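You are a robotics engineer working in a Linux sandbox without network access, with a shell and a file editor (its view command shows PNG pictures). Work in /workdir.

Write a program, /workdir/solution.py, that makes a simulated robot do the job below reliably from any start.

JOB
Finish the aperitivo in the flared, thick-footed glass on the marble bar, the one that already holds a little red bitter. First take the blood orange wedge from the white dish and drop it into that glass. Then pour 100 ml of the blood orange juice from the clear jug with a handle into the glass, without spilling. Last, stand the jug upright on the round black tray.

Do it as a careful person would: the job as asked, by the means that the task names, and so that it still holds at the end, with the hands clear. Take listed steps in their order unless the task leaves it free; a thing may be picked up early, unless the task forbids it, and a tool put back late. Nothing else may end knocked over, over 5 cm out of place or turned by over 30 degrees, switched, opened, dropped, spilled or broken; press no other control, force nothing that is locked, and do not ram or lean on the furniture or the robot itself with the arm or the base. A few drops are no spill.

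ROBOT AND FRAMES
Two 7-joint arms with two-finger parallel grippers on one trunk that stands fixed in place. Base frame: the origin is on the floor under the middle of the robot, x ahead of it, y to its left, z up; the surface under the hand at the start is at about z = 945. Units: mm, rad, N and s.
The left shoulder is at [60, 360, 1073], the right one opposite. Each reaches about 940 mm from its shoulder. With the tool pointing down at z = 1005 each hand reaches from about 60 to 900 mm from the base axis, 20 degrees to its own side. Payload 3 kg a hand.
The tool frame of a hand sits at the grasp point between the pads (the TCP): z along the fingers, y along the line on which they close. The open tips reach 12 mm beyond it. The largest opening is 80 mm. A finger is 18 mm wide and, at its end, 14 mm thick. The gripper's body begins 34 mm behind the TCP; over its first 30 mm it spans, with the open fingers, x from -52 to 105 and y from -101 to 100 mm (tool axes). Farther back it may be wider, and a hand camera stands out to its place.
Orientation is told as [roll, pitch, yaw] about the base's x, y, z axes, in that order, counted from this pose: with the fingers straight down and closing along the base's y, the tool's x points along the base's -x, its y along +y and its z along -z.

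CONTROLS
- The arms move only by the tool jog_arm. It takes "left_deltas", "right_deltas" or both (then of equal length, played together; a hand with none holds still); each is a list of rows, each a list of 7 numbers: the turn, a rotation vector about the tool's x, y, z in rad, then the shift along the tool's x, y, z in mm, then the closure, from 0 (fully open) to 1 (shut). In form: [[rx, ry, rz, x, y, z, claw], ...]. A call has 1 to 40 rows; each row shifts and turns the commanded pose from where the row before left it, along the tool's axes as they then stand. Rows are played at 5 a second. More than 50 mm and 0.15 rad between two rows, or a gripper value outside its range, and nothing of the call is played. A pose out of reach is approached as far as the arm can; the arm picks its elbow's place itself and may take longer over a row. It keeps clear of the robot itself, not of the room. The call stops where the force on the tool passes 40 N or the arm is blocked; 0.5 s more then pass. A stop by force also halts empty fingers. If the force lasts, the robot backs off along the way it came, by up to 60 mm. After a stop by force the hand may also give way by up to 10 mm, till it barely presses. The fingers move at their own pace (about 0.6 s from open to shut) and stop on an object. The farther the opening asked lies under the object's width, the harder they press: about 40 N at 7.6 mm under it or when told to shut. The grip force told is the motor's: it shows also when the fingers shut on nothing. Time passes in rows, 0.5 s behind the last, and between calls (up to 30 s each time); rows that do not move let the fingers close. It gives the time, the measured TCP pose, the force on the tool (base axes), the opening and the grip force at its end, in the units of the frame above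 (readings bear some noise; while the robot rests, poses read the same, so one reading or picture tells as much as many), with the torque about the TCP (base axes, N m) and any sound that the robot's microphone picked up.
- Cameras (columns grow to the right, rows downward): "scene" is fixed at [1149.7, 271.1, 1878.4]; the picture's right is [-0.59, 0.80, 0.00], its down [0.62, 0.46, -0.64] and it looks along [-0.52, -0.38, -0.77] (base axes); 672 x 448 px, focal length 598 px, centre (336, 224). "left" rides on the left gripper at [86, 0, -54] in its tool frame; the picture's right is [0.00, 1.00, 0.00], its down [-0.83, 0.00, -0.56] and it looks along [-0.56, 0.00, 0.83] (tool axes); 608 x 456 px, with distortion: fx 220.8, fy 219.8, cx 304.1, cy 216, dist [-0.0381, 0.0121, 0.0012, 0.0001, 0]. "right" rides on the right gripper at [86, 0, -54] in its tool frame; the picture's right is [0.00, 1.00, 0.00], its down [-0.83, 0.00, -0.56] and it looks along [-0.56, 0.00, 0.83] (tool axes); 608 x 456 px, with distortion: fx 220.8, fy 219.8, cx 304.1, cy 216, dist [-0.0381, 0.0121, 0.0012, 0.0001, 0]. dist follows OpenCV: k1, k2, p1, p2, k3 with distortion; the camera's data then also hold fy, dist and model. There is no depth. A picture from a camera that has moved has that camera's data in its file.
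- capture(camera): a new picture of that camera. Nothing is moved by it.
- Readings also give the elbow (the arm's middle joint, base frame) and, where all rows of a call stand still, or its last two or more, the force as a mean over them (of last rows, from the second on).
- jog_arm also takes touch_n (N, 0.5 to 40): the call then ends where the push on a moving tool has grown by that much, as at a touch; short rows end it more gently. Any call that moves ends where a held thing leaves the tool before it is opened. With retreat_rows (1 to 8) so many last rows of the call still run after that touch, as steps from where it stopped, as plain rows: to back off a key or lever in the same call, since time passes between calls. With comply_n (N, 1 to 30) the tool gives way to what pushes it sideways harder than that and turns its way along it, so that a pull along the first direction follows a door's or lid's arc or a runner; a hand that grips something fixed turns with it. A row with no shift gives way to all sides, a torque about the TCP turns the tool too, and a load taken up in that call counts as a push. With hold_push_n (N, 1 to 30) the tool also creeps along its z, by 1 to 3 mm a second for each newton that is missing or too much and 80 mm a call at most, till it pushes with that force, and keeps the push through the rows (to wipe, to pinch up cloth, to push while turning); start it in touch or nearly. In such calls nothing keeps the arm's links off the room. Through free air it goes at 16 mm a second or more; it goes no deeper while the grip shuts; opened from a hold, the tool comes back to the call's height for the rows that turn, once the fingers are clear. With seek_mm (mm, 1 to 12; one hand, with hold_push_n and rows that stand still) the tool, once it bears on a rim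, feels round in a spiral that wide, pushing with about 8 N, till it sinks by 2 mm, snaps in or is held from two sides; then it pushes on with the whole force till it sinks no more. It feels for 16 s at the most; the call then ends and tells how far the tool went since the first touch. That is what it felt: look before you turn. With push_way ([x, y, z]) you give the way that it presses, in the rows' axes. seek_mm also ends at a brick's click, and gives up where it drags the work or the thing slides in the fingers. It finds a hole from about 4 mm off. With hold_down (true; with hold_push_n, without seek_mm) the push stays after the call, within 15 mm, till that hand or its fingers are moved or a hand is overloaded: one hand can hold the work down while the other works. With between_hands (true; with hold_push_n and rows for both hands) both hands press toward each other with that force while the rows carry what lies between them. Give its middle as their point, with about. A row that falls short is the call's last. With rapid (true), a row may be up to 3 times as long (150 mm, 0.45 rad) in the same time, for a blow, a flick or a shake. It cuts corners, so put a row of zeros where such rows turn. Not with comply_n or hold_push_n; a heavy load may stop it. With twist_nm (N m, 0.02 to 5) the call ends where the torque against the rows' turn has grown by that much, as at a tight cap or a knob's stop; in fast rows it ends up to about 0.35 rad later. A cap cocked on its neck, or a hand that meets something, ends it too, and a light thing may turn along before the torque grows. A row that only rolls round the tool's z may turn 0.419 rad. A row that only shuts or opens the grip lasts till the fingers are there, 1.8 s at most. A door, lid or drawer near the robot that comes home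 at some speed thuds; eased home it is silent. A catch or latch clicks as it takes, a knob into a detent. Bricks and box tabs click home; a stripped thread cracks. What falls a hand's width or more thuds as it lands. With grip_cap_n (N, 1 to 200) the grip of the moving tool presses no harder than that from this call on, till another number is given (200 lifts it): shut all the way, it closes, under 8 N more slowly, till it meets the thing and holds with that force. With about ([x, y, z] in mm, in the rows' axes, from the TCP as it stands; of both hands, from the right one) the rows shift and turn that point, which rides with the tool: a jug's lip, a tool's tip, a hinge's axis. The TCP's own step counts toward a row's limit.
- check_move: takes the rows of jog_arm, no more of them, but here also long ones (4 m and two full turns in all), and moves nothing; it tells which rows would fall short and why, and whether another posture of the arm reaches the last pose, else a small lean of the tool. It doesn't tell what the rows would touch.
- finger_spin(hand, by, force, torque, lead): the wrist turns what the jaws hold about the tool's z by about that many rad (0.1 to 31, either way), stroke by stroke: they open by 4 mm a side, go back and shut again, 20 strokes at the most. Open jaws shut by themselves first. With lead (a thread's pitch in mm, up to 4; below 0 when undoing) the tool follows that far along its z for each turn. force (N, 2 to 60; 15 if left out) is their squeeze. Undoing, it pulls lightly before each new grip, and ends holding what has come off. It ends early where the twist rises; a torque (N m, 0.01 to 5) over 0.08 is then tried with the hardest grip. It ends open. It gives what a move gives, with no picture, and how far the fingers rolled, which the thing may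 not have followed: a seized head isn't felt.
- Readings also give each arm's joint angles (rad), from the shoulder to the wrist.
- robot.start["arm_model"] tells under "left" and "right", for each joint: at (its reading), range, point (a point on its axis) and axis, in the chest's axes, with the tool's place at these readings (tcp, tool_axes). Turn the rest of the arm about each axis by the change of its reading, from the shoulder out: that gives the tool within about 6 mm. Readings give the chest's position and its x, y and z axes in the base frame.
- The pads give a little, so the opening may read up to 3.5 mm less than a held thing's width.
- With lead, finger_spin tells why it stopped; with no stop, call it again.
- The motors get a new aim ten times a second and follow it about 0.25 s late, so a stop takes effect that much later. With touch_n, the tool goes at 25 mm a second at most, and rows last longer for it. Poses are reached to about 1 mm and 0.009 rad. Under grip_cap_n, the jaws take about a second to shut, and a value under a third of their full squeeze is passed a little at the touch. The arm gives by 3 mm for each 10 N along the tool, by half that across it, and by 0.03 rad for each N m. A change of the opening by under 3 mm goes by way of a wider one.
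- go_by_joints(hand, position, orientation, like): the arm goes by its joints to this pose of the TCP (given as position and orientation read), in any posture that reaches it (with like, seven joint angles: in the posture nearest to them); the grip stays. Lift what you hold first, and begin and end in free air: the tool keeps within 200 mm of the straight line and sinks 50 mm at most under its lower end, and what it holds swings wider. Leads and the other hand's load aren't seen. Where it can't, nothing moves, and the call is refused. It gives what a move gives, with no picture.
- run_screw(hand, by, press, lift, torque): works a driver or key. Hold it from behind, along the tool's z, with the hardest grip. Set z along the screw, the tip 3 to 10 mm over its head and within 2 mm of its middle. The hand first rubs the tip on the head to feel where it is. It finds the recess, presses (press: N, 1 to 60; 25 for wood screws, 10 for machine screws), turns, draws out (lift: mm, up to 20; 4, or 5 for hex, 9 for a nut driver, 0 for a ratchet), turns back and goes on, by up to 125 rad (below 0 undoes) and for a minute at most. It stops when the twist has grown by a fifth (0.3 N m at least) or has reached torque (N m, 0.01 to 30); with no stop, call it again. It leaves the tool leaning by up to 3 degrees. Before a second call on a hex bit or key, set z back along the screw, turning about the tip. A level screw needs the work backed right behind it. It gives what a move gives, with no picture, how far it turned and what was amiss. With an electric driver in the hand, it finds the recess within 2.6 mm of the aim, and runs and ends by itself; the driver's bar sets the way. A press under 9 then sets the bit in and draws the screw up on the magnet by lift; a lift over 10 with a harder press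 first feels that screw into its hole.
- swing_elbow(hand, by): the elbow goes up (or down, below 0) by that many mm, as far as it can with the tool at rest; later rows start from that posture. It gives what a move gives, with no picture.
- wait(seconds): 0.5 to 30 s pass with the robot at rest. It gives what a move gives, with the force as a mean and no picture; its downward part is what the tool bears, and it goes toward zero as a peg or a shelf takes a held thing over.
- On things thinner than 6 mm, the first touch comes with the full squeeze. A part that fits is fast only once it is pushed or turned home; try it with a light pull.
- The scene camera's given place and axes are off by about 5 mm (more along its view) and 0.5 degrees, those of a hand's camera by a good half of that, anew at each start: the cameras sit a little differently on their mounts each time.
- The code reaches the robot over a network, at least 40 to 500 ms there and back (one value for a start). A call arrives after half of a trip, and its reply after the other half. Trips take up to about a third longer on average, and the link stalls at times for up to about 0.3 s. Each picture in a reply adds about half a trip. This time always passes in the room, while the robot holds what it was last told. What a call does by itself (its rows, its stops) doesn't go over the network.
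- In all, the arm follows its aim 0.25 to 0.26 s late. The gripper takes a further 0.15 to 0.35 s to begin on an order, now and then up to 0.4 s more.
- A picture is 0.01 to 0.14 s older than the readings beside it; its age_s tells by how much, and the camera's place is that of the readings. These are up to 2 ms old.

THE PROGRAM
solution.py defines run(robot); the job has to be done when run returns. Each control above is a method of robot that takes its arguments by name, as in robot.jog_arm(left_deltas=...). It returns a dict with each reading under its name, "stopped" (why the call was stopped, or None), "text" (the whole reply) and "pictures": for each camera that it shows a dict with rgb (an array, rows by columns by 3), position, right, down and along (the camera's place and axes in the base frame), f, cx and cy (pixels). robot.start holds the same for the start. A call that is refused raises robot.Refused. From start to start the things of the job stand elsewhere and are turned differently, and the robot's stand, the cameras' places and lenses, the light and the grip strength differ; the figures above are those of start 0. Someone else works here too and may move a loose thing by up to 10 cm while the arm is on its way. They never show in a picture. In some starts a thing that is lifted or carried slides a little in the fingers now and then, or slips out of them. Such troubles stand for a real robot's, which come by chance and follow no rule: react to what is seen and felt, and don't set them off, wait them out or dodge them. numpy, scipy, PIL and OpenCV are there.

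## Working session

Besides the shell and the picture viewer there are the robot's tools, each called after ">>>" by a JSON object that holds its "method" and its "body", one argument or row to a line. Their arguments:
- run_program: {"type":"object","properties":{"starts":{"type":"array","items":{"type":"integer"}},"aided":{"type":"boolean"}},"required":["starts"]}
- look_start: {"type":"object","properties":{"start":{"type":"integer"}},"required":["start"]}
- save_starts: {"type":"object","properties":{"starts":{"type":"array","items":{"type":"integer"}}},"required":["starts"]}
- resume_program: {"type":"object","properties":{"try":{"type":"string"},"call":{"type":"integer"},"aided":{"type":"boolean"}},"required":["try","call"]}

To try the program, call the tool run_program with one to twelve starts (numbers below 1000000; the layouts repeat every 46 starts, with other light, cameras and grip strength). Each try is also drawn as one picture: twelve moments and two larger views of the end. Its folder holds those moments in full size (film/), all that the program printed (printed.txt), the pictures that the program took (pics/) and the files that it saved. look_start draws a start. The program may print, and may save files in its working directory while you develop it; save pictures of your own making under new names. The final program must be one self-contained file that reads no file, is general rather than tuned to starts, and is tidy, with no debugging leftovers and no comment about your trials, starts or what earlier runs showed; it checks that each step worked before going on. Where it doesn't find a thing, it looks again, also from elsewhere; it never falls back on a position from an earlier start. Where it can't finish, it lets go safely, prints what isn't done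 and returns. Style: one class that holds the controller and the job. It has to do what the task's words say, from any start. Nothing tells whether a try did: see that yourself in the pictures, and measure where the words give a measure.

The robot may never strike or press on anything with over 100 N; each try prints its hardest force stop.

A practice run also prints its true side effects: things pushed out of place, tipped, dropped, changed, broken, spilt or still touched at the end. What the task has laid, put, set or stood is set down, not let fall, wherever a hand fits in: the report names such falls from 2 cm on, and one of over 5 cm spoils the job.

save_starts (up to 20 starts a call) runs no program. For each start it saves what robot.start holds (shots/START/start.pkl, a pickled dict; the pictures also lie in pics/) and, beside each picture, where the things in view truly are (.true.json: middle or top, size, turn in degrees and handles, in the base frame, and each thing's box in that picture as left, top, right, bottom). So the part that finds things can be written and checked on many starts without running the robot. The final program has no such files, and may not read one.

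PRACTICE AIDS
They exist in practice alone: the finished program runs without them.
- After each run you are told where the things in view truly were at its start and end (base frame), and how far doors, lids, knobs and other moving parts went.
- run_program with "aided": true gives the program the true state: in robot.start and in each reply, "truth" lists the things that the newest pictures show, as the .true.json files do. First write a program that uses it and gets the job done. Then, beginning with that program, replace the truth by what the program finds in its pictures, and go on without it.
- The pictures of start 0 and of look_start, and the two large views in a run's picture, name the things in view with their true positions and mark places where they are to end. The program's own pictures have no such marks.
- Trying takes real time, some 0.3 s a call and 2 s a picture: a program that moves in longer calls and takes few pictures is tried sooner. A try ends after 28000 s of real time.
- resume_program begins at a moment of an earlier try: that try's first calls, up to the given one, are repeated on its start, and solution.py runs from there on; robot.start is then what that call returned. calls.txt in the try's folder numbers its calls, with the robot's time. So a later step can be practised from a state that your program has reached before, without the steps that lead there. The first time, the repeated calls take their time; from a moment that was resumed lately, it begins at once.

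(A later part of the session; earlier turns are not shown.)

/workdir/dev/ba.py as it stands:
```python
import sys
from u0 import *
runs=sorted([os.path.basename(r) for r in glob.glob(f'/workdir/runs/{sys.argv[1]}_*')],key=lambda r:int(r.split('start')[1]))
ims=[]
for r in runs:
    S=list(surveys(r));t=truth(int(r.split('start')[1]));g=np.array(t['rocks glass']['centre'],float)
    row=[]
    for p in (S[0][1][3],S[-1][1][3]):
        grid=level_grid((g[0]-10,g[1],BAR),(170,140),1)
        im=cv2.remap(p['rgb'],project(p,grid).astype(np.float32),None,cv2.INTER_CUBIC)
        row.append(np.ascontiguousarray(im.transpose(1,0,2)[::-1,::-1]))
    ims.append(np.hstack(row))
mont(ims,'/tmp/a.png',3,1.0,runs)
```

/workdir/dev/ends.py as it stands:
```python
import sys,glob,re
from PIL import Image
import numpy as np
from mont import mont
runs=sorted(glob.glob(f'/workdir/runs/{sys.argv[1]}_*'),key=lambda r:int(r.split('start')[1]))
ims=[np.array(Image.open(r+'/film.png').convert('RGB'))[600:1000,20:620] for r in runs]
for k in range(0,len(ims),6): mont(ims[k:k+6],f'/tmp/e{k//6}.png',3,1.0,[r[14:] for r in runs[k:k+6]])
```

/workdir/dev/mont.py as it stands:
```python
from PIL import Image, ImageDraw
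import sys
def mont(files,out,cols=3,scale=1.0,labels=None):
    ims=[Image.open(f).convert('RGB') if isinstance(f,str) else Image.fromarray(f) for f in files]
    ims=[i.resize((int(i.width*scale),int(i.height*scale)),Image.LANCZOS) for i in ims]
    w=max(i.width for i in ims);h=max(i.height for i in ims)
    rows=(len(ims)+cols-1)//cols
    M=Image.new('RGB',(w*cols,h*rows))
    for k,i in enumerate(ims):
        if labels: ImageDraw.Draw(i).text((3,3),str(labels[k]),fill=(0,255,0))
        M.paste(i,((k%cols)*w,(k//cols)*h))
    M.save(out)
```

View /tmp/a.png

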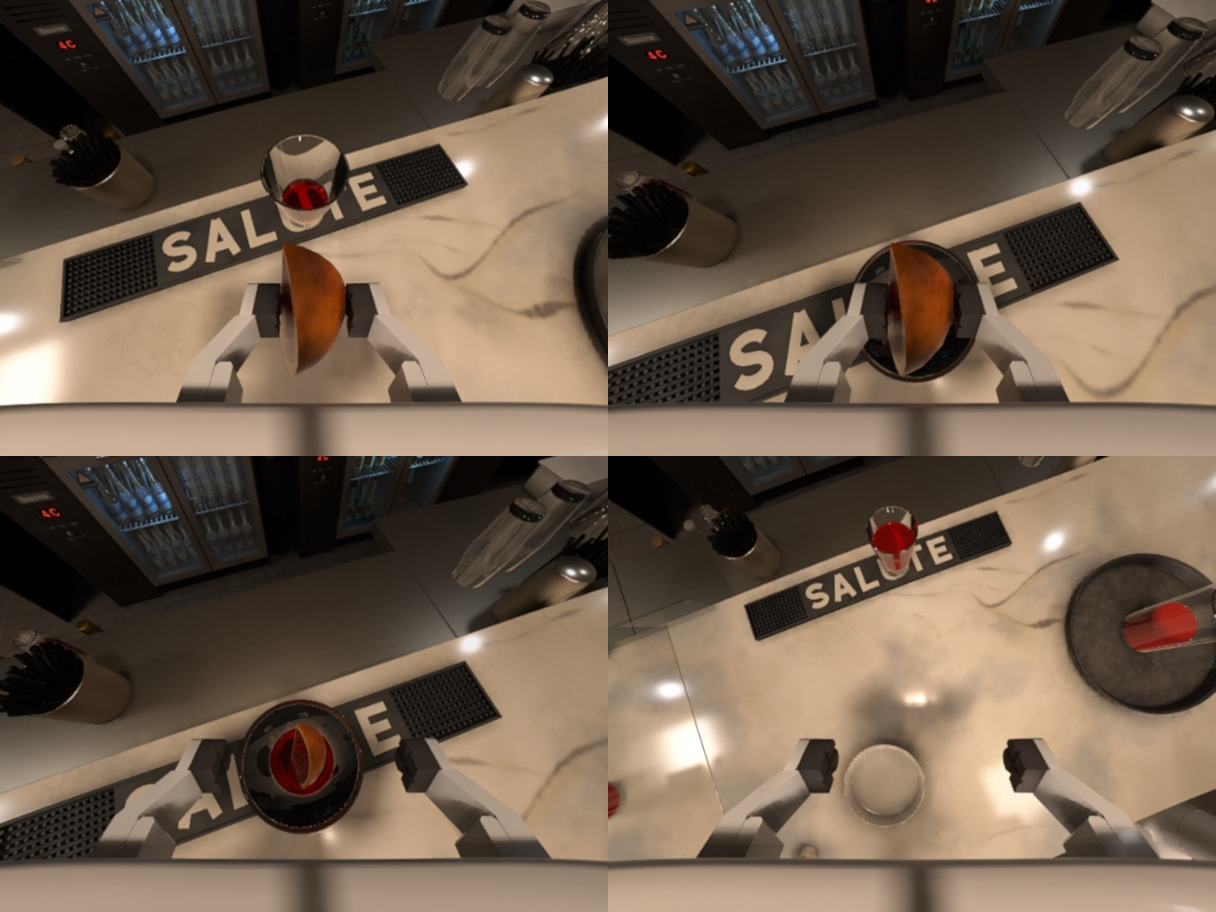

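>>> {"method": "run_program", "body": {
  "starts": [196,200,202,203,204,205,206,207,209,215,217,228],
  "aided": false
}}

```text
start 196: the program ran to its end; ended at 648 s after 131 calls; force stops 0; side effects: none; picture: runs/032_start196/film.png
truly, at the start (base frame, mm): blood orange wedge middle [626.0, 293.0, 966.0], turned -90.0 degrees; rocks glass middle [888.0, 21.0, 1014.0], turned -118.0 degrees; juice jug middle [505.0, 75.0, 1020.0], turned 68.0 degrees; round tray middle [479.0, -436.0, 957.0], turned 138.0 degrees; garnish dish middle [610.0, 293.0, 957.0], turned -90.0 degrees; jigger middle [530.0, 493.0, 986.0], turned -90.0 degrees
truly, at the end (base frame, mm): rocks glass middle [888.0, 21.0, 1014.0], turned -118.0 degrees; juice jug middle [496.0, -441.0, 1024.0], turned 21.0 degrees; round tray middle [479.0, -436.0, 957.0], turned 139.0 degrees
24 ml are poured.
The jug has slid in the fingers.
23 ml are poured.
The jug has slid in the fingers.
33 ml are poured.
65 ml are poured.
94 ml are poured.
102 ml are poured.
The aperitivo is finished.

start 200: the program ran to its end; ended at 543 s after 134 calls; force stops 0; side effects: none; picture: runs/032_start200/film.png
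truly, at the start (base frame, mm): blood orange wedge middle [565.0, 160.0, 966.0], turned -90.0 degrees; rocks glass middle [888.0, -29.0, 1014.0], turned -118.0 degrees; juice jug middle [600.0, -18.0, 1020.0], turned 129.0 degrees; round tray middle [484.0, -470.0, 957.0], turned 140.0 degrees; garnish dish middle [548.0, 160.0, 957.0], turned -90.0 degrees; jigger middle [468.0, 360.0, 986.0], turned -90.0 degrees
truly, at the end (base frame, mm): rocks glass middle [888.0, -29.0, 1014.0], turned -118.0 degrees; juice jug middle [466.0, -446.0, 1024.0], turned -41.0 degrees; round tray middle [484.0, -470.0, 957.0], turned 140.0 degrees; jigger middle [468.0, 360.0, 986.0], turned -90.0 degrees
22 ml are poured.
66 ml are poured.
91 ml are poured.
96 ml are poured.
The aperitivo is finished.

start 202: the program ran to its end; ended at 511 s after 134 calls; force stops 0; side effects: none; picture: runs/032_start202/film.png
truly, at the start (base frame, mm): blood orange wedge middle [539.0, 210.0, 966.0], turned -90.0 degrees; rocks glass middle [838.0, 21.0, 1014.0], turned -118.0 degrees; juice jug middle [458.0, -74.0, 1020.0], turned -165.0 degrees; round tray middle [446.0, -377.0, 957.0], turned 10.0 degrees; garnish dish middle [523.0, 210.0, 957.0], turned -90.0 degrees; jigger middle [443.0, 410.0, 986.0], turned -90.0 degrees
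truly, at the end (base frame, mm): rocks glass middle [838.0, 21.0, 1014.0], turned -118.0 degrees; juice jug middle [416.0, -323.0, 1024.0], turned -43.0 degrees; round tray middle [446.0, -377.0, 957.0], turned 10.0 degrees; jigger middle [443.0, 410.0, 986.0], turned -90.0 degrees
25 ml are poured.
63 ml are poured.
90 ml are poured.
100 ml are poured.
The aperitivo is finished.

start 203: the program ran to its end; ended at 536 s after 134 calls; force stops 0; side effects: none; picture: runs/032_start203/film.png
truly, at the start (base frame, mm): blood orange wedge middle [627.0, 428.0, 966.0], turned -90.0 degrees; rocks glass middle [888.0, 71.0, 1014.0], turned -118.0 degrees; juice jug middle [721.0, 177.0, 1020.0], turned -159.0 degrees; round tray middle [466.0, -282.0, 957.0], turned 79.0 degrees
truly, at the end (base frame, mm): blood orange wedge middle [878.0, 58.0, 1012.0], turned 113.0 degrees; rocks glass middle [888.0, 71.0, 1014.0], turned -118.0 degrees; juice jug middle [448.0, -270.0, 1024.0], turned -40.0 degrees; round tray middle [466.0, -282.0, 957.0], turned 79.0 degrees
23 ml are poured.
68 ml are poured.
88 ml are poured.
98 ml are poured.
The aperitivo is finished.

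start 204: the program ran to its end; ended at 500 s after 134 calls; force stops 0; side effects: none; picture: runs/032_start204/film.png
truly, at the start (base frame, mm): blood orange wedge middle [493.0, 260.0, 966.0], turned -90.0 degrees; rocks glass middle [838.0, 71.0, 1014.0], turned -118.0 degrees; juice jug middle [656.0, 124.0, 1020.0], turned -78.0 degrees; round tray middle [567.0, -307.0, 957.0], turned -174.0 degrees; garnish dish middle [476.0, 260.0, 957.0], turned -90.0 degrees
truly, at the end (base frame, mm): rocks glass middle [838.0, 71.0, 1014.0], turned -118.0 degrees; juice jug middle [542.0, -301.0, 1024.0], turned 7.0 degrees; round tray middle [567.0, -307.0, 957.0], turned -174.0 degrees; jigger middle [396.0, 460.0, 986.0], turned -90.0 degrees
25 ml are poured.
69 ml are poured.
88 ml are poured.
104 ml are poured.
The aperitivo is finished.

start 205: the program ran to its end; ended at 562 s after 135 calls; force stops 0; side effects: none; picture: runs/032_start205/film.png
truly, at the start (base frame, mm): blood orange wedge middle [626.0, 346.0, 966.0], turned -90.0 degrees; rocks glass middle [888.0, 71.0, 1014.0], turned -118.0 degrees; juice jug middle [676.0, 109.0, 1020.0], turned -122.0 degrees; round tray middle [549.0, -263.0, 957.0], turned -21.0 degrees
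truly, at the end (base frame, mm): rocks glass middle [888.0, 71.0, 1014.0], turned -118.0 degrees; juice jug middle [539.0, -247.0, 1024.0], turned -83.0 degrees; round tray middle [549.0, -263.0, 957.0], turned -21.0 degrees
29 ml are poured.
69 ml are poured.
88 ml are poured.
105 ml are poured.
The aperitivo is finished.

start 206: the program ran to its end; ended at 469 s after 115 calls; force stops 0; side effects: none; picture: runs/032_start206/film.png
truly, at the start (base frame, mm): blood orange wedge middle [549.0, 160.0, 966.0], turned -90.0 degrees; rocks glass middle [888.0, -29.0, 1014.0], turned -118.0 degrees; juice jug middle [723.0, -98.0, 1020.0], turned 66.0 degrees; round tray middle [573.0, -504.0, 957.0], turned 24.0 degrees; garnish dish middle [532.0, 160.0, 957.0], turned -90.0 degrees; jigger middle [452.0, 360.0, 986.0], turned -90.0 degrees
truly, at the end (base frame, mm): rocks glass middle [888.0, -29.0, 1014.0], turned -118.0 degrees; juice jug middle [556.0, -518.0, 1024.0], turned -15.0 degrees; round tray middle [573.0, -504.0, 957.0], turned 24.0 degrees; jigger middle [452.0, 360.0, 986.0], turned -90.0 degrees
16 ml are poured.
64 ml are poured.
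91 ml are poured.
98 ml are poured.
The aperitivo is finished.

start 207: the program ran to its end; ended at 423 s after 108 calls; force stops 0; side effects: none; picture: runs/032_start207/film.png
truly, at the start (base frame, mm): blood orange wedge middle [626.0, 142.0, 966.0], turned -90.0 degrees; rocks glass middle [888.0, 21.0, 1014.0], turned -118.0 degrees; juice jug middle [562.0, -121.0, 1020.0], turned -2.0 degrees; round tray middle [561.0, -478.0, 957.0], turned -1.0 degrees
truly, at the end (base frame, mm): rocks glass middle [888.0, 21.0, 1014.0], turned -118.0 degrees; juice jug middle [508.0, -404.0, 1024.0], turned -29.0 degrees; round tray middle [561.0, -478.0, 957.0], turned -1.0 degrees
22 ml are poured.
70 ml are poured.
101 ml are poured.
The aperitivo is finished.

start 209: the program ran to its end; ended at 461 s after 127 calls; force stops 0; side effects: none; picture: runs/032_start209/film.png
truly, at the start (base frame, mm): blood orange wedge middle [576.0, 78.0, 966.0], turned -90.0 degrees; rocks glass middle [838.0, 71.0, 1014.0], turned -118.0 degrees; juice jug middle [541.0, -111.0, 1020.0], turned -140.0 degrees; round tray middle [421.0, -421.0, 957.0], turned -91.0 degrees
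truly, at the end (base frame, mm): rocks glass middle [838.0, 71.0, 1014.0], turned -118.0 degrees; juice jug middle [398.0, -395.0, 1024.0], turned -38.0 degrees; round tray middle [421.0, -421.0, 957.0], turned -91.0 degrees
33 ml are poured.
80 ml are poured.
101 ml are poured.
The aperitivo is finished.

start 215: the program ran to its end; ended at 480 s after 115 calls; force stops 0; side effects: none; picture: runs/032_start215/film.png
truly, at the start (base frame, mm): blood orange wedge middle [627.0, 286.0, 966.0], turned -90.0 degrees; rocks glass middle [888.0, 21.0, 1014.0], turned -118.0 degrees; juice jug middle [514.0, 23.0, 1020.0], turned -37.0 degrees; round tray middle [612.0, -364.0, 957.0], turned 104.0 degrees; garnish dish middle [610.0, 286.0, 957.0], turned -90.0 degrees
truly, at the end (base frame, mm): rocks glass middle [888.0, 21.0, 1014.0], turned -118.0 degrees; juice jug middle [575.0, -334.0, 1024.0], turned -20.0 degrees; round tray middle [612.0, -364.0, 957.0], turned 104.0 degrees
22 ml are poured.
69 ml are poured.
84 ml are poured.
105 ml are poured.
The aperitivo is finished.

start 217: the program ran to its end; ended at 488 s after 115 calls; force stops 0; side effects: none; picture: runs/032_start217/film.png
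truly, at the start (base frame, mm): blood orange wedge middle [627.0, 295.0, 966.0], turned -90.0 degrees; rocks glass middle [888.0, 71.0, 1014.0], turned -118.0 degrees; juice jug middle [711.0, -8.0, 1020.0], turned -8.0 degrees; round tray middle [522.0, -395.0, 957.0], turned 155.0 degrees; garnish dish middle [610.0, 295.0, 957.0], turned -90.0 degrees
truly, at the end (base frame, mm): rocks glass middle [888.0, 71.0, 1014.0], turned -118.0 degrees; juice jug middle [491.0, -354.0, 1024.0], turned -39.0 degrees; round tray middle [522.0, -395.0, 957.0], turned 155.0 degrees
22 ml are poured.
67 ml are poured.
90 ml are poured.
100 ml are poured.
The aperitivo is finished.

start 228: the program ran to its end; ended at 521 s after 125 calls; force stops 0; side effects: none; picture: runs/032_start228/film.png
truly, at the start (base frame, mm): blood orange wedge middle [626.0, 40.0, 966.0], turned -90.0 degrees; rocks glass middle [888.0, 21.0, 1014.0], turned -118.0 degrees; juice jug middle [672.0, -125.0, 1020.0], turned 17.0 degrees; round tray middle [594.0, -463.0, 957.0], turned 87.0 degrees; jigger middle [530.0, 240.0, 986.0], turned -90.0 degrees
truly, at the end (base frame, mm): rocks glass middle [888.0, 21.0, 1014.0], turned -118.0 degrees; juice jug middle [569.0, -470.0, 1024.0], turned 19.0 degrees; round tray middle [594.0, -463.0, 957.0], turned 87.0 degrees
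The jug has slid in the fingers.
0 ml are poured.
10 ml are poured.
46 ml are poured.
80 ml are poured.
105 ml are poured.
The aperitivo is finished.
```

```bash
cd /workdir/dev; python ends.py 032; python ba.py 032
```

```text
(no output)
```

View /tmp/a.png

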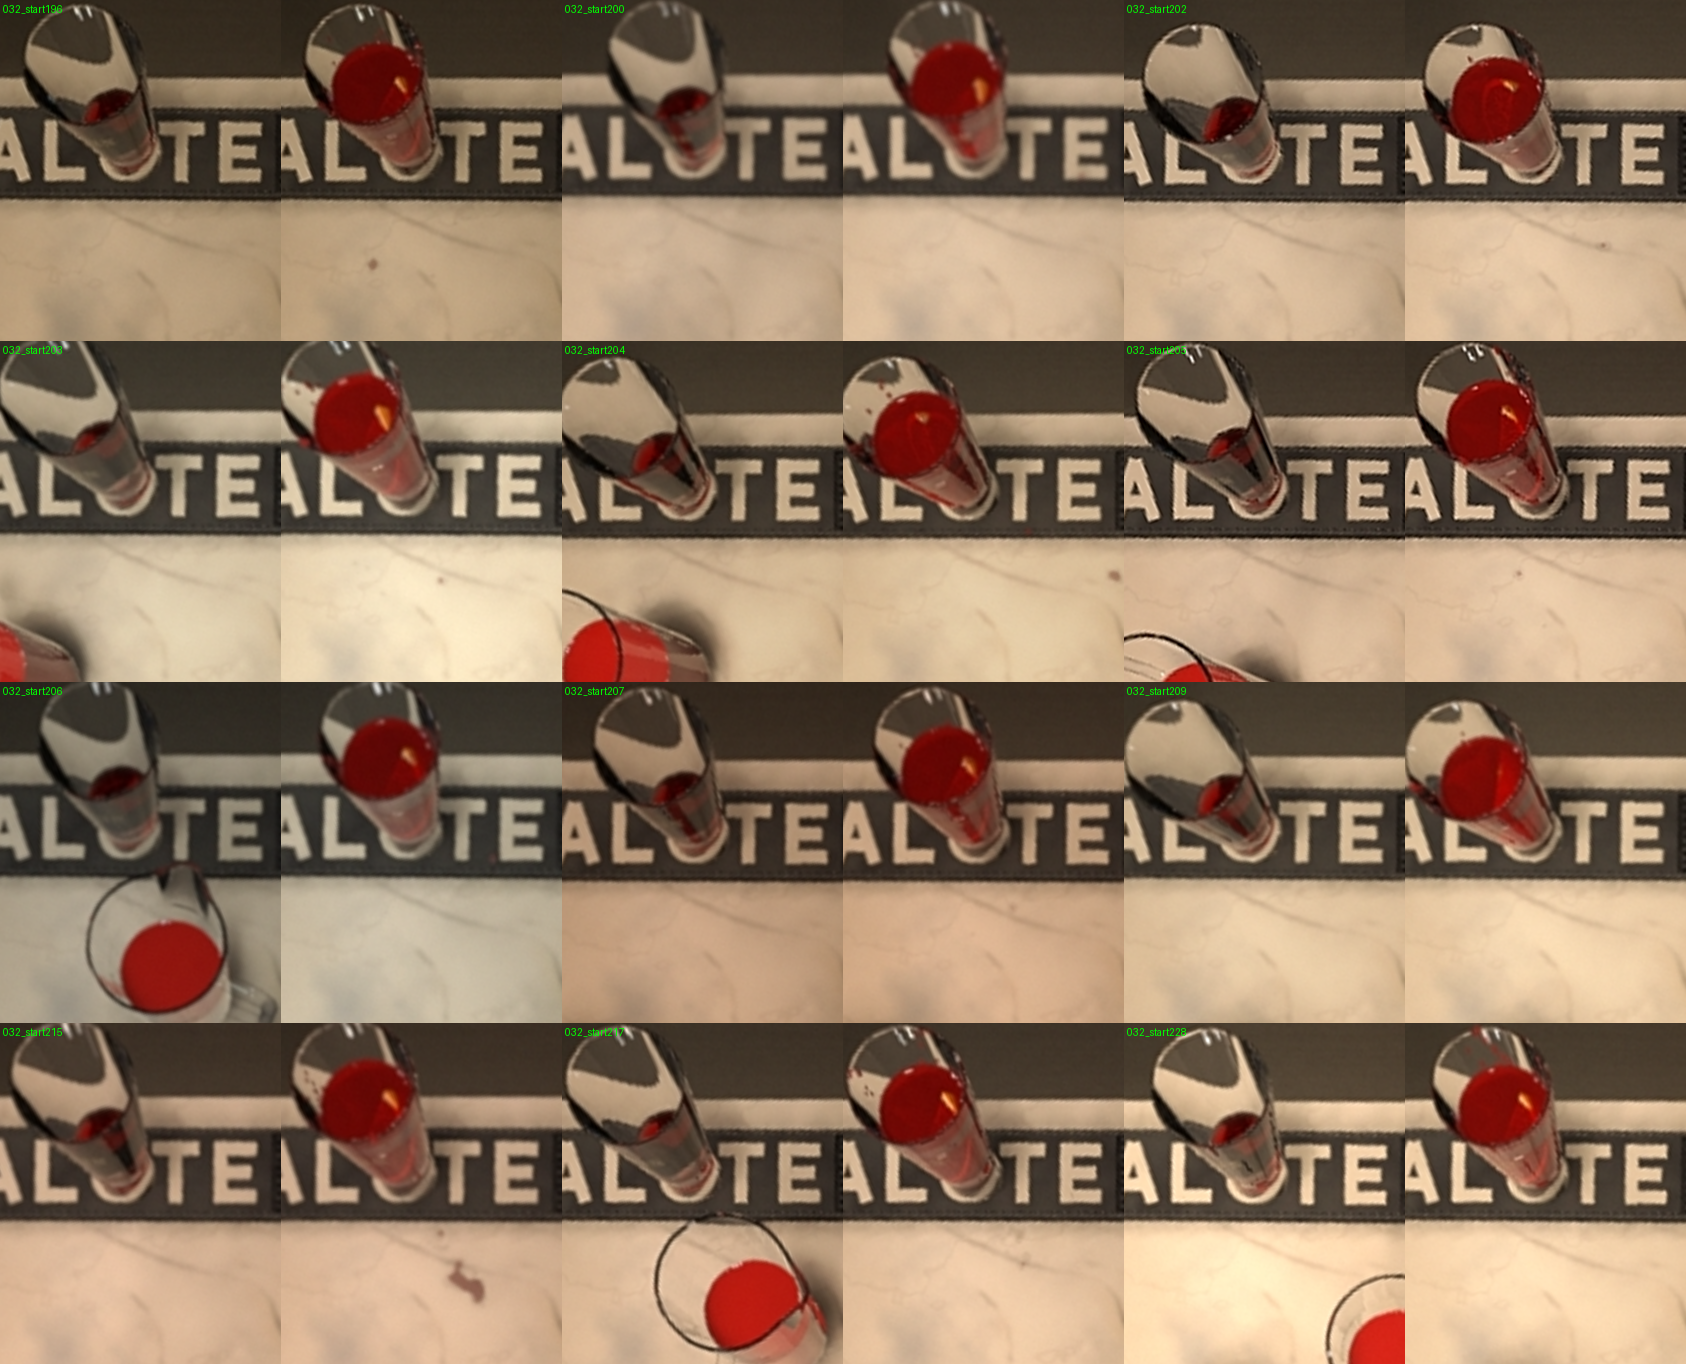

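View /tmp/e0.png

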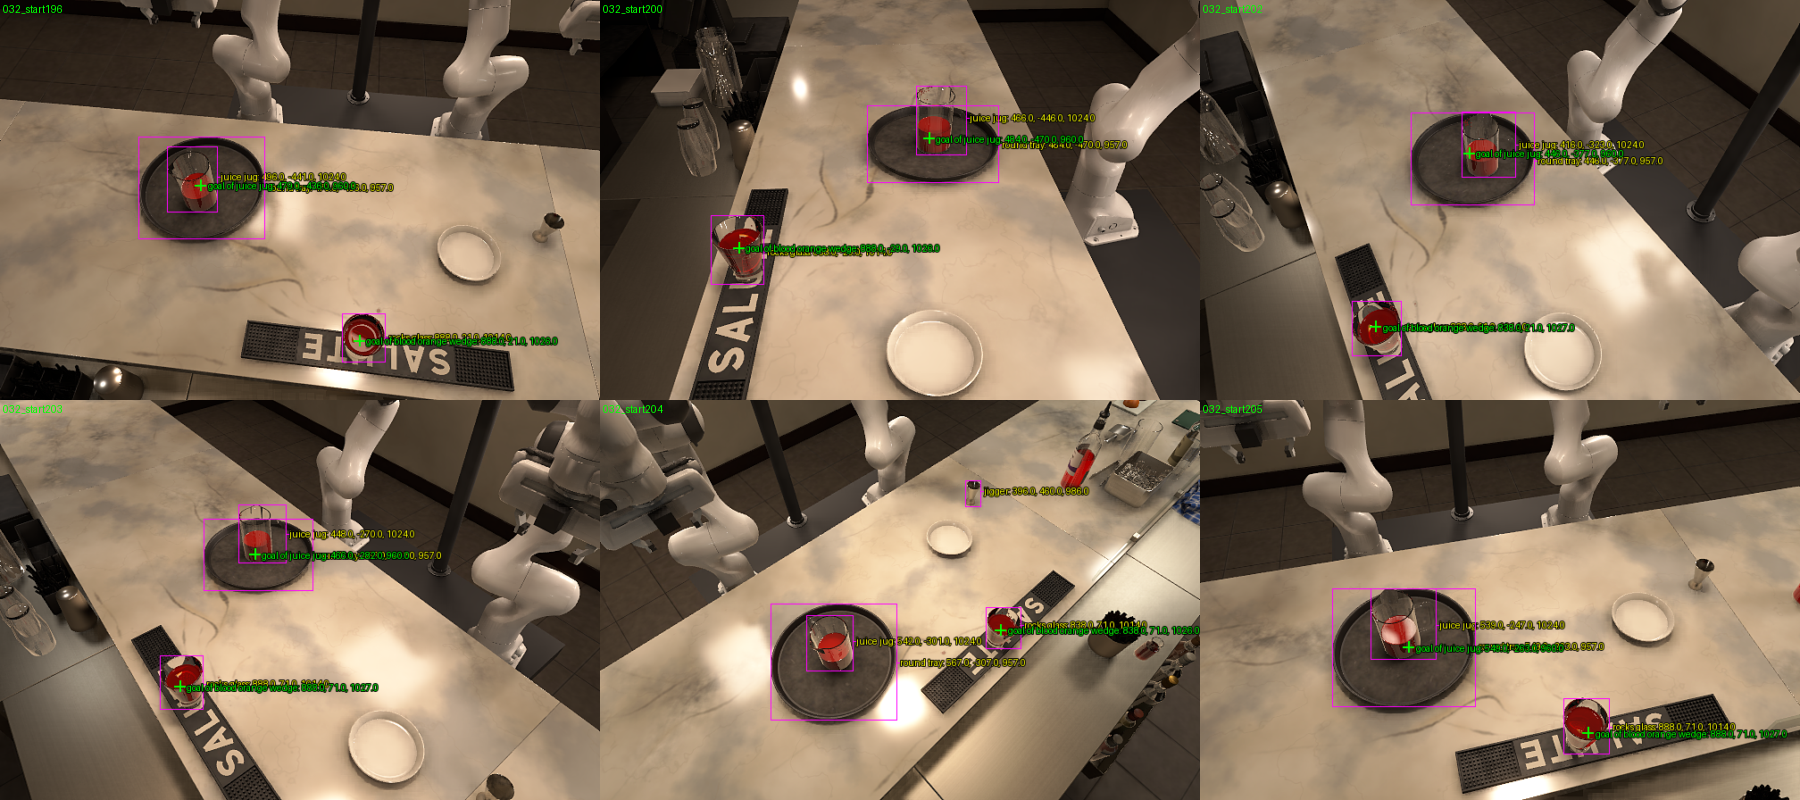

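View /tmp/e1.png

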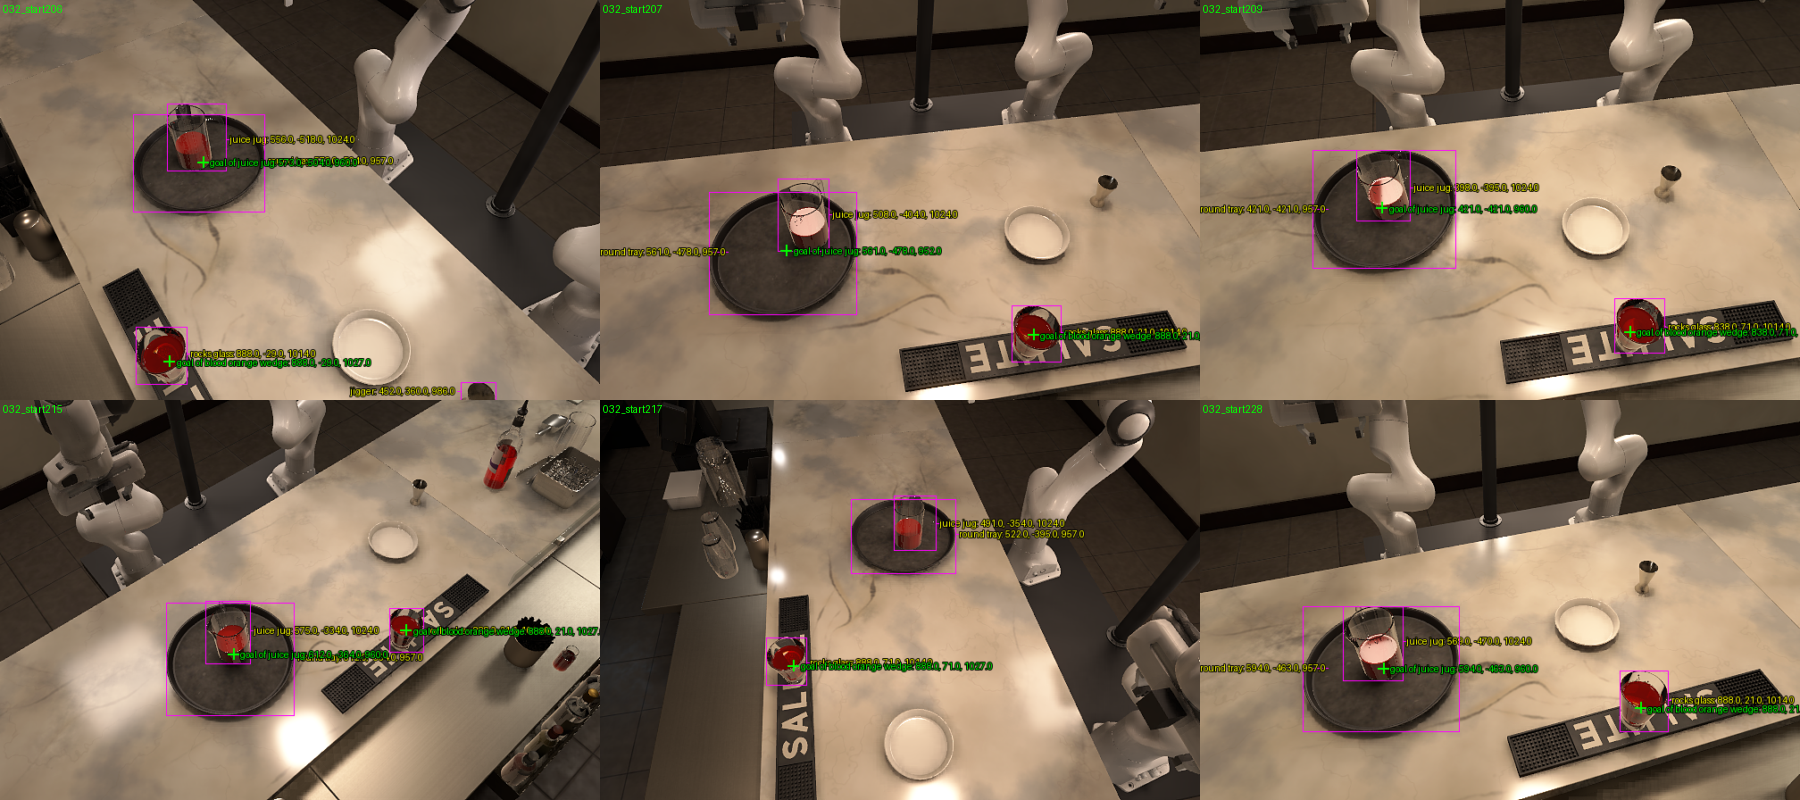

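>>> {"method": "run_program", "body": {
  "starts": [4600,9201,13803,18405,23006,27608,32209,36810,41413,46024,50636,55238],
  "aided": false
}}

```text
start 4600: the program ran to its end; ended at 410 s after 108 calls; force stops 0; side effects: none; picture: runs/033_start4600/film.png
truly, at the start (base frame, mm): blood orange wedge middle [687.0, 210.0, 966.0], turned -90.0 degrees; rocks glass middle [888.0, 21.0, 1014.0], turned -118.0 degrees; juice jug middle [596.0, -103.0, 1020.0], turned 6.0 degrees; round tray middle [603.0, -436.0, 957.0], turned 163.0 degrees
truly, at the end (base frame, mm): rocks glass middle [888.0, 21.0, 1014.0], turned -118.0 degrees; juice jug middle [580.0, -446.0, 1024.0], turned 22.0 degrees; round tray middle [603.0, -436.0, 957.0], turned 163.0 degrees
30 ml are poured.
74 ml are poured.
96 ml are poured.
The aperitivo is finished.

start 9201: the program ran to its end; ended at 511 s after 115 calls; force stops 0; side effects: none; picture: runs/033_start9201/film.png
truly, at the start (base frame, mm): blood orange wedge middle [626.0, 265.0, 966.0], turned -90.0 degrees; rocks glass middle [888.0, 21.0, 1014.0], turned -118.0 degrees; juice jug middle [473.0, 82.0, 1020.0], turned 58.0 degrees; round tray middle [563.0, -376.0, 957.0], turned 93.0 degrees; garnish dish middle [610.0, 265.0, 957.0], turned -90.0 degrees; jigger middle [530.0, 465.0, 986.0], turned -90.0 degrees
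truly, at the end (base frame, mm): rocks glass middle [888.0, 21.0, 1014.0], turned -118.0 degrees; juice jug middle [538.0, -381.0, 1024.0], turned 28.0 degrees; round tray middle [563.0, -376.0, 957.0], turned 93.0 degrees
22 ml are poured.
66 ml are poured.
93 ml are poured.
96 ml are poured.
The aperitivo is finished.

start 13803: the program ran to its end; ended at 488 s after 127 calls; force stops 0; side effects: none; picture: runs/033_start13803/film.png
truly, at the start (base frame, mm): blood orange wedge middle [626.0, 84.0, 966.0], turned -90.0 degrees; rocks glass middle [888.0, -29.0, 1014.0], turned -118.0 degrees; juice jug middle [780.0, -202.0, 1020.0], turned 88.0 degrees; round tray middle [542.0, -528.0, 957.0], turned -120.0 degrees; jigger middle [530.0, 284.0, 986.0], turned -90.0 degrees; garnish dish middle [610.0, 84.0, 957.0], turned -90.0 degrees
truly, at the end (base frame, mm): rocks glass middle [888.0, -29.0, 1014.0], turned -118.0 degrees; juice jug middle [528.0, -503.0, 1024.0], turned -48.0 degrees; round tray middle [542.0, -528.0, 957.0], turned -120.0 degrees
28 ml are poured.
72 ml are poured.
96 ml are poured.
The aperitivo is finished.

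start 18405: the program ran to its end; ended at 452 s after 112 calls; force stops 0; side effects: none; picture: runs/033_start18405/film.png
truly, at the start (base frame, mm): blood orange wedge middle [627.0, 327.0, 966.0], turned -90.0 degrees; rocks glass middle [888.0, 21.0, 1014.0], turned -118.0 degrees; juice jug middle [631.0, 124.0, 1020.0], turned 106.0 degrees; round tray middle [551.0, -206.0, 957.0], turned 153.0 degrees
truly, at the end (base frame, mm): rocks glass middle [888.0, 21.0, 1014.0], turned -118.0 degrees; juice jug middle [566.0, -254.0, 1024.0], turned 71.0 degrees; round tray middle [551.0, -206.0, 957.0], turned 153.0 degrees
29 ml are poured.
71 ml are poured.
104 ml are poured.
The aperitivo is finished.

start 23006: the program ran to its end; ended at 508 s after 134 calls; force stops 0; side effects: none; picture: runs/033_start23006/film.png
truly, at the start (base frame, mm): blood orange wedge middle [668.0, 210.0, 966.0], turned -90.0 degrees; rocks glass middle [888.0, 21.0, 1014.0], turned -118.0 degrees; juice jug middle [661.0, -79.0, 1020.0], turned -105.0 degrees; round tray middle [477.0, -423.0, 957.0], turned -130.0 degrees
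truly, at the end (base frame, mm): rocks glass middle [888.0, 21.0, 1014.0], turned -118.0 degrees; juice jug middle [462.0, -415.0, 1024.0], turned -39.0 degrees; round tray middle [477.0, -423.0, 957.0], turned -130.0 degrees
27 ml are poured.
67 ml are poured.
90 ml are poured.
96 ml are poured.
The aperitivo is finished.

start 27608: the program ran to its end; ended at 443 s after 127 calls; force stops 0; side effects: none; picture: runs/033_start27608/film.png
truly, at the start (base frame, mm): blood orange wedge middle [473.0, 210.0, 966.0], turned -90.0 degrees; rocks glass middle [888.0, 21.0, 1014.0], turned -118.0 degrees; juice jug middle [664.0, -20.0, 1020.0], turned 78.0 degrees; round tray middle [483.0, -294.0, 957.0], turned 0.0 degrees; garnish dish middle [457.0, 210.0, 957.0], turned -90.0 degrees
truly, at the end (base frame, mm): rocks glass middle [888.0, 21.0, 1014.0], turned -118.0 degrees; juice jug middle [454.0, -283.0, 1024.0], turned -20.0 degrees; round tray middle [483.0, -294.0, 957.0], turned 0.0 degrees; jigger middle [377.0, 410.0, 986.0], turned -90.0 degrees
29 ml are poured.
74 ml are poured.
97 ml are poured.
The aperitivo is finished.

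start 32209: the program ran to its end; ended at 461 s after 120 calls; force stops 0; side effects: none; picture: runs/033_start32209/film.png
truly, at the start (base frame, mm): blood orange wedge middle [627.0, 445.0, 966.0], turned -90.0 degrees; rocks glass middle [888.0, 71.0, 1014.0], turned -118.0 degrees; juice jug middle [555.0, 242.0, 1020.0], turned 120.0 degrees; round tray middle [607.0, -109.0, 957.0], turned 92.0 degrees; garnish dish middle [610.0, 445.0, 957.0], turned -90.0 degrees
truly, at the end (base frame, mm): rocks glass middle [888.0, 71.0, 1014.0], turned -118.0 degrees; juice jug middle [614.0, -122.0, 1024.0], turned 84.0 degrees; round tray middle [607.0, -109.0, 957.0], turned 92.0 degrees
19 ml are poured.
66 ml are poured.
94 ml are poured.
101 ml are poured.
The aperitivo is finished.

start 36810: the program ran to its end; ended at 479 s after 116 calls; force stops 0; side effects: none; picture: runs/033_start36810/film.png
truly, at the start (base frame, mm): blood orange wedge middle [486.0, 210.0, 966.0], turned -90.0 degrees; rocks glass middle [888.0, 21.0, 1014.0], turned -118.0 degrees; juice jug middle [627.0, -31.0, 1020.0], turned -22.0 degrees; round tray middle [490.0, -309.0, 957.0], turned -175.0 degrees; garnish dish middle [470.0, 210.0, 957.0], turned -90.0 degrees; jigger middle [390.0, 410.0, 986.0], turned -90.0 degrees
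truly, at the end (base frame, mm): rocks glass middle [888.0, 21.0, 1014.0], turned -118.0 degrees; juice jug middle [454.0, -273.0, 1024.0], turned -42.0 degrees; round tray middle [490.0, -309.0, 957.0], turned -175.0 degrees; jigger middle [390.0, 410.0, 986.0], turned -90.0 degrees
16 ml are poured.
64 ml are poured.
91 ml are poured.
100 ml are poured.
The aperitivo is finished.

start 41413: the program ran to its end; ended at 444 s after 127 calls; force stops 0; side effects: none; picture: runs/033_start41413/film.png
truly, at the start (base frame, mm): blood orange wedge middle [626.0, 79.0, 966.0], turned -90.0 degrees; rocks glass middle [888.0, 71.0, 1014.0], turned -118.0 degrees; juice jug middle [472.0, -104.0, 1020.0], turned -47.0 degrees; round tray middle [570.0, -481.0, 957.0], turned -90.0 degrees; jigger middle [530.0, 279.0, 986.0], turned -90.0 degrees
truly, at the end (base frame, mm): rocks glass middle [888.0, 71.0, 1014.0], turned -118.0 degrees; juice jug middle [510.0, -409.0, 1024.0], turned -13.0 degrees; round tray middle [570.0, -481.0, 957.0], turned -90.0 degrees
43 ml are poured.
83 ml are poured.
95 ml are poured.
The aperitivo is finished.

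start 46024: the program ran to its end; ended at 418 s after 108 calls; force stops 0; side effects: none; picture: runs/033_start46024/film.png
truly, at the start (base frame, mm): blood orange wedge middle [626.0, 344.0, 966.0], turned -90.0 degrees; rocks glass middle [888.0, -29.0, 1014.0], turned -118.0 degrees; juice jug middle [627.0, 126.0, 1020.0], turned -7.0 degrees; round tray middle [546.0, -196.0, 957.0], turned -136.0 degrees
truly, at the end (base frame, mm): rocks glass middle [888.0, -29.0, 1014.0], turned -118.0 degrees; juice jug middle [541.0, -178.0, 1024.0], turned -79.0 degrees; round tray middle [546.0, -196.0, 957.0], turned -136.0 degrees
33 ml are poured.
76 ml are poured.
104 ml are poured.
The aperitivo is finished.

start 50636: the program ran to its end; ended at 469 s after 133 calls; force stops 0; side effects: none; picture: runs/033_start50636/film.png
truly, at the start (base frame, mm): blood orange wedge middle [677.0, 400.0, 966.0], turned -90.0 degrees; rocks glass middle [938.0, 71.0, 1014.0], turned -118.0 degrees; juice jug middle [526.0, 137.0, 1020.0], turned 165.0 degrees; round tray middle [652.0, -363.0, 957.0], turned -79.0 degrees
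truly, at the end (base frame, mm): rocks glass middle [938.0, 71.0, 1014.0], turned -118.0 degrees; juice jug middle [594.0, -298.0, 1024.0], turned -36.0 degrees; round tray middle [652.0, -363.0, 957.0], turned -79.0 degrees
29 ml are poured.
72 ml are poured.
101 ml are poured.
The aperitivo is finished.

start 55238: the program ran to its end; ended at 470 s after 127 calls; force stops 0; side effects: none; picture: runs/033_start55238/film.png
truly, at the start (base frame, mm): blood orange wedge middle [576.0, 224.0, 966.0], turned -90.0 degrees; rocks glass middle [838.0, 71.0, 1014.0], turned -118.0 degrees; juice jug middle [546.0, -57.0, 1020.0], turned -88.0 degrees; round tray middle [416.0, -379.0, 957.0], turned 162.0 degrees; garnish dish middle [560.0, 224.0, 957.0], turned -90.0 degrees; jigger middle [480.0, 424.0, 986.0], turned -90.0 degrees
truly, at the end (base frame, mm): rocks glass middle [838.0, 71.0, 1014.0], turned -118.0 degrees; juice jug middle [403.0, -365.0, 1024.0], turned -32.0 degrees; round tray middle [416.0, -379.0, 957.0], turned 162.0 degrees; jigger middle [480.0, 424.0, 986.0], turned -90.0 degrees
24 ml are poured.
69 ml are poured.
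96 ml are poured.
The aperitivo is finished.
```

```bash
cd /workdir/dev; python ends.py 033; python ba.py 033; cd ..; cmp solution.py runs/033_start4600/solution.py && echo same; grep -n "dbg\|truth\|open(\|pickle\|import " solution.py; grep -n "#" solution.py; grep -l "slid" runs/03[123]_*/printed.txt; grep -c "Set back" runs/03[123]_*/printed.txt | grep -v ":0"; for f in runs/03[123]_*/printed.txt; do grep "ml are" $f | tail -1 | cut -d' ' -f1; done | sort -n | tr '\n' ' '
```

```text
same
5:import contextlib
6:import itertools
7:import warnings
9:import cv2
10:import numpy as np
11:from scipy import ndimage
12:from scipy.optimize import brentq
13:from scipy.spatial.transform import Rotation
20:# The jug's frame stands on the middle of its base; the handle is on its -x side.
31:# The weight of 100 ml of juice, the degrees at which it reaches the full jug's lip, and what each further one pours.
33:# The tilts, in degrees, at which the jug hangs freely from the hook and at which it is carried.
36:# The degrees by which a dash holds back while the jug's sag in the fingers has not been measured.
39:# Balls (x, y, z, radius) that cover the hand in the tool frame, the right forearm in the wrist's, and the jug.
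177:    # ------------------------------------------------------------------ the arm's geometry
253:        # Turned far inward, the first link bulges toward the bar's edge.
283:    # ------------------------------------------------------------------ motion
340:    # ------------------------------------------------------------------ planning
549:            # A wedge that fell into the jug could not be had back.
594:    # ------------------------------------------------------------------ seeing
778:    # ------------------------------------------------------------------ looking
881:    # ------------------------------------------------------------------ the wedge
963:    # ------------------------------------------------------------------ the jug
1192:    # ------------------------------------------------------------------ the job
runs/031_start134/printed.txt
runs/031_start142/printed.txt
runs/032_start196/printed.txt
runs/032_start228/printed.txt
95 95 96 96 96 96 96 96 97 98 98 99 100 100 100 101 101 101 101 101 101 101 101 102 102 102 102 104 104 104 104 104 104 105 105 105 
```

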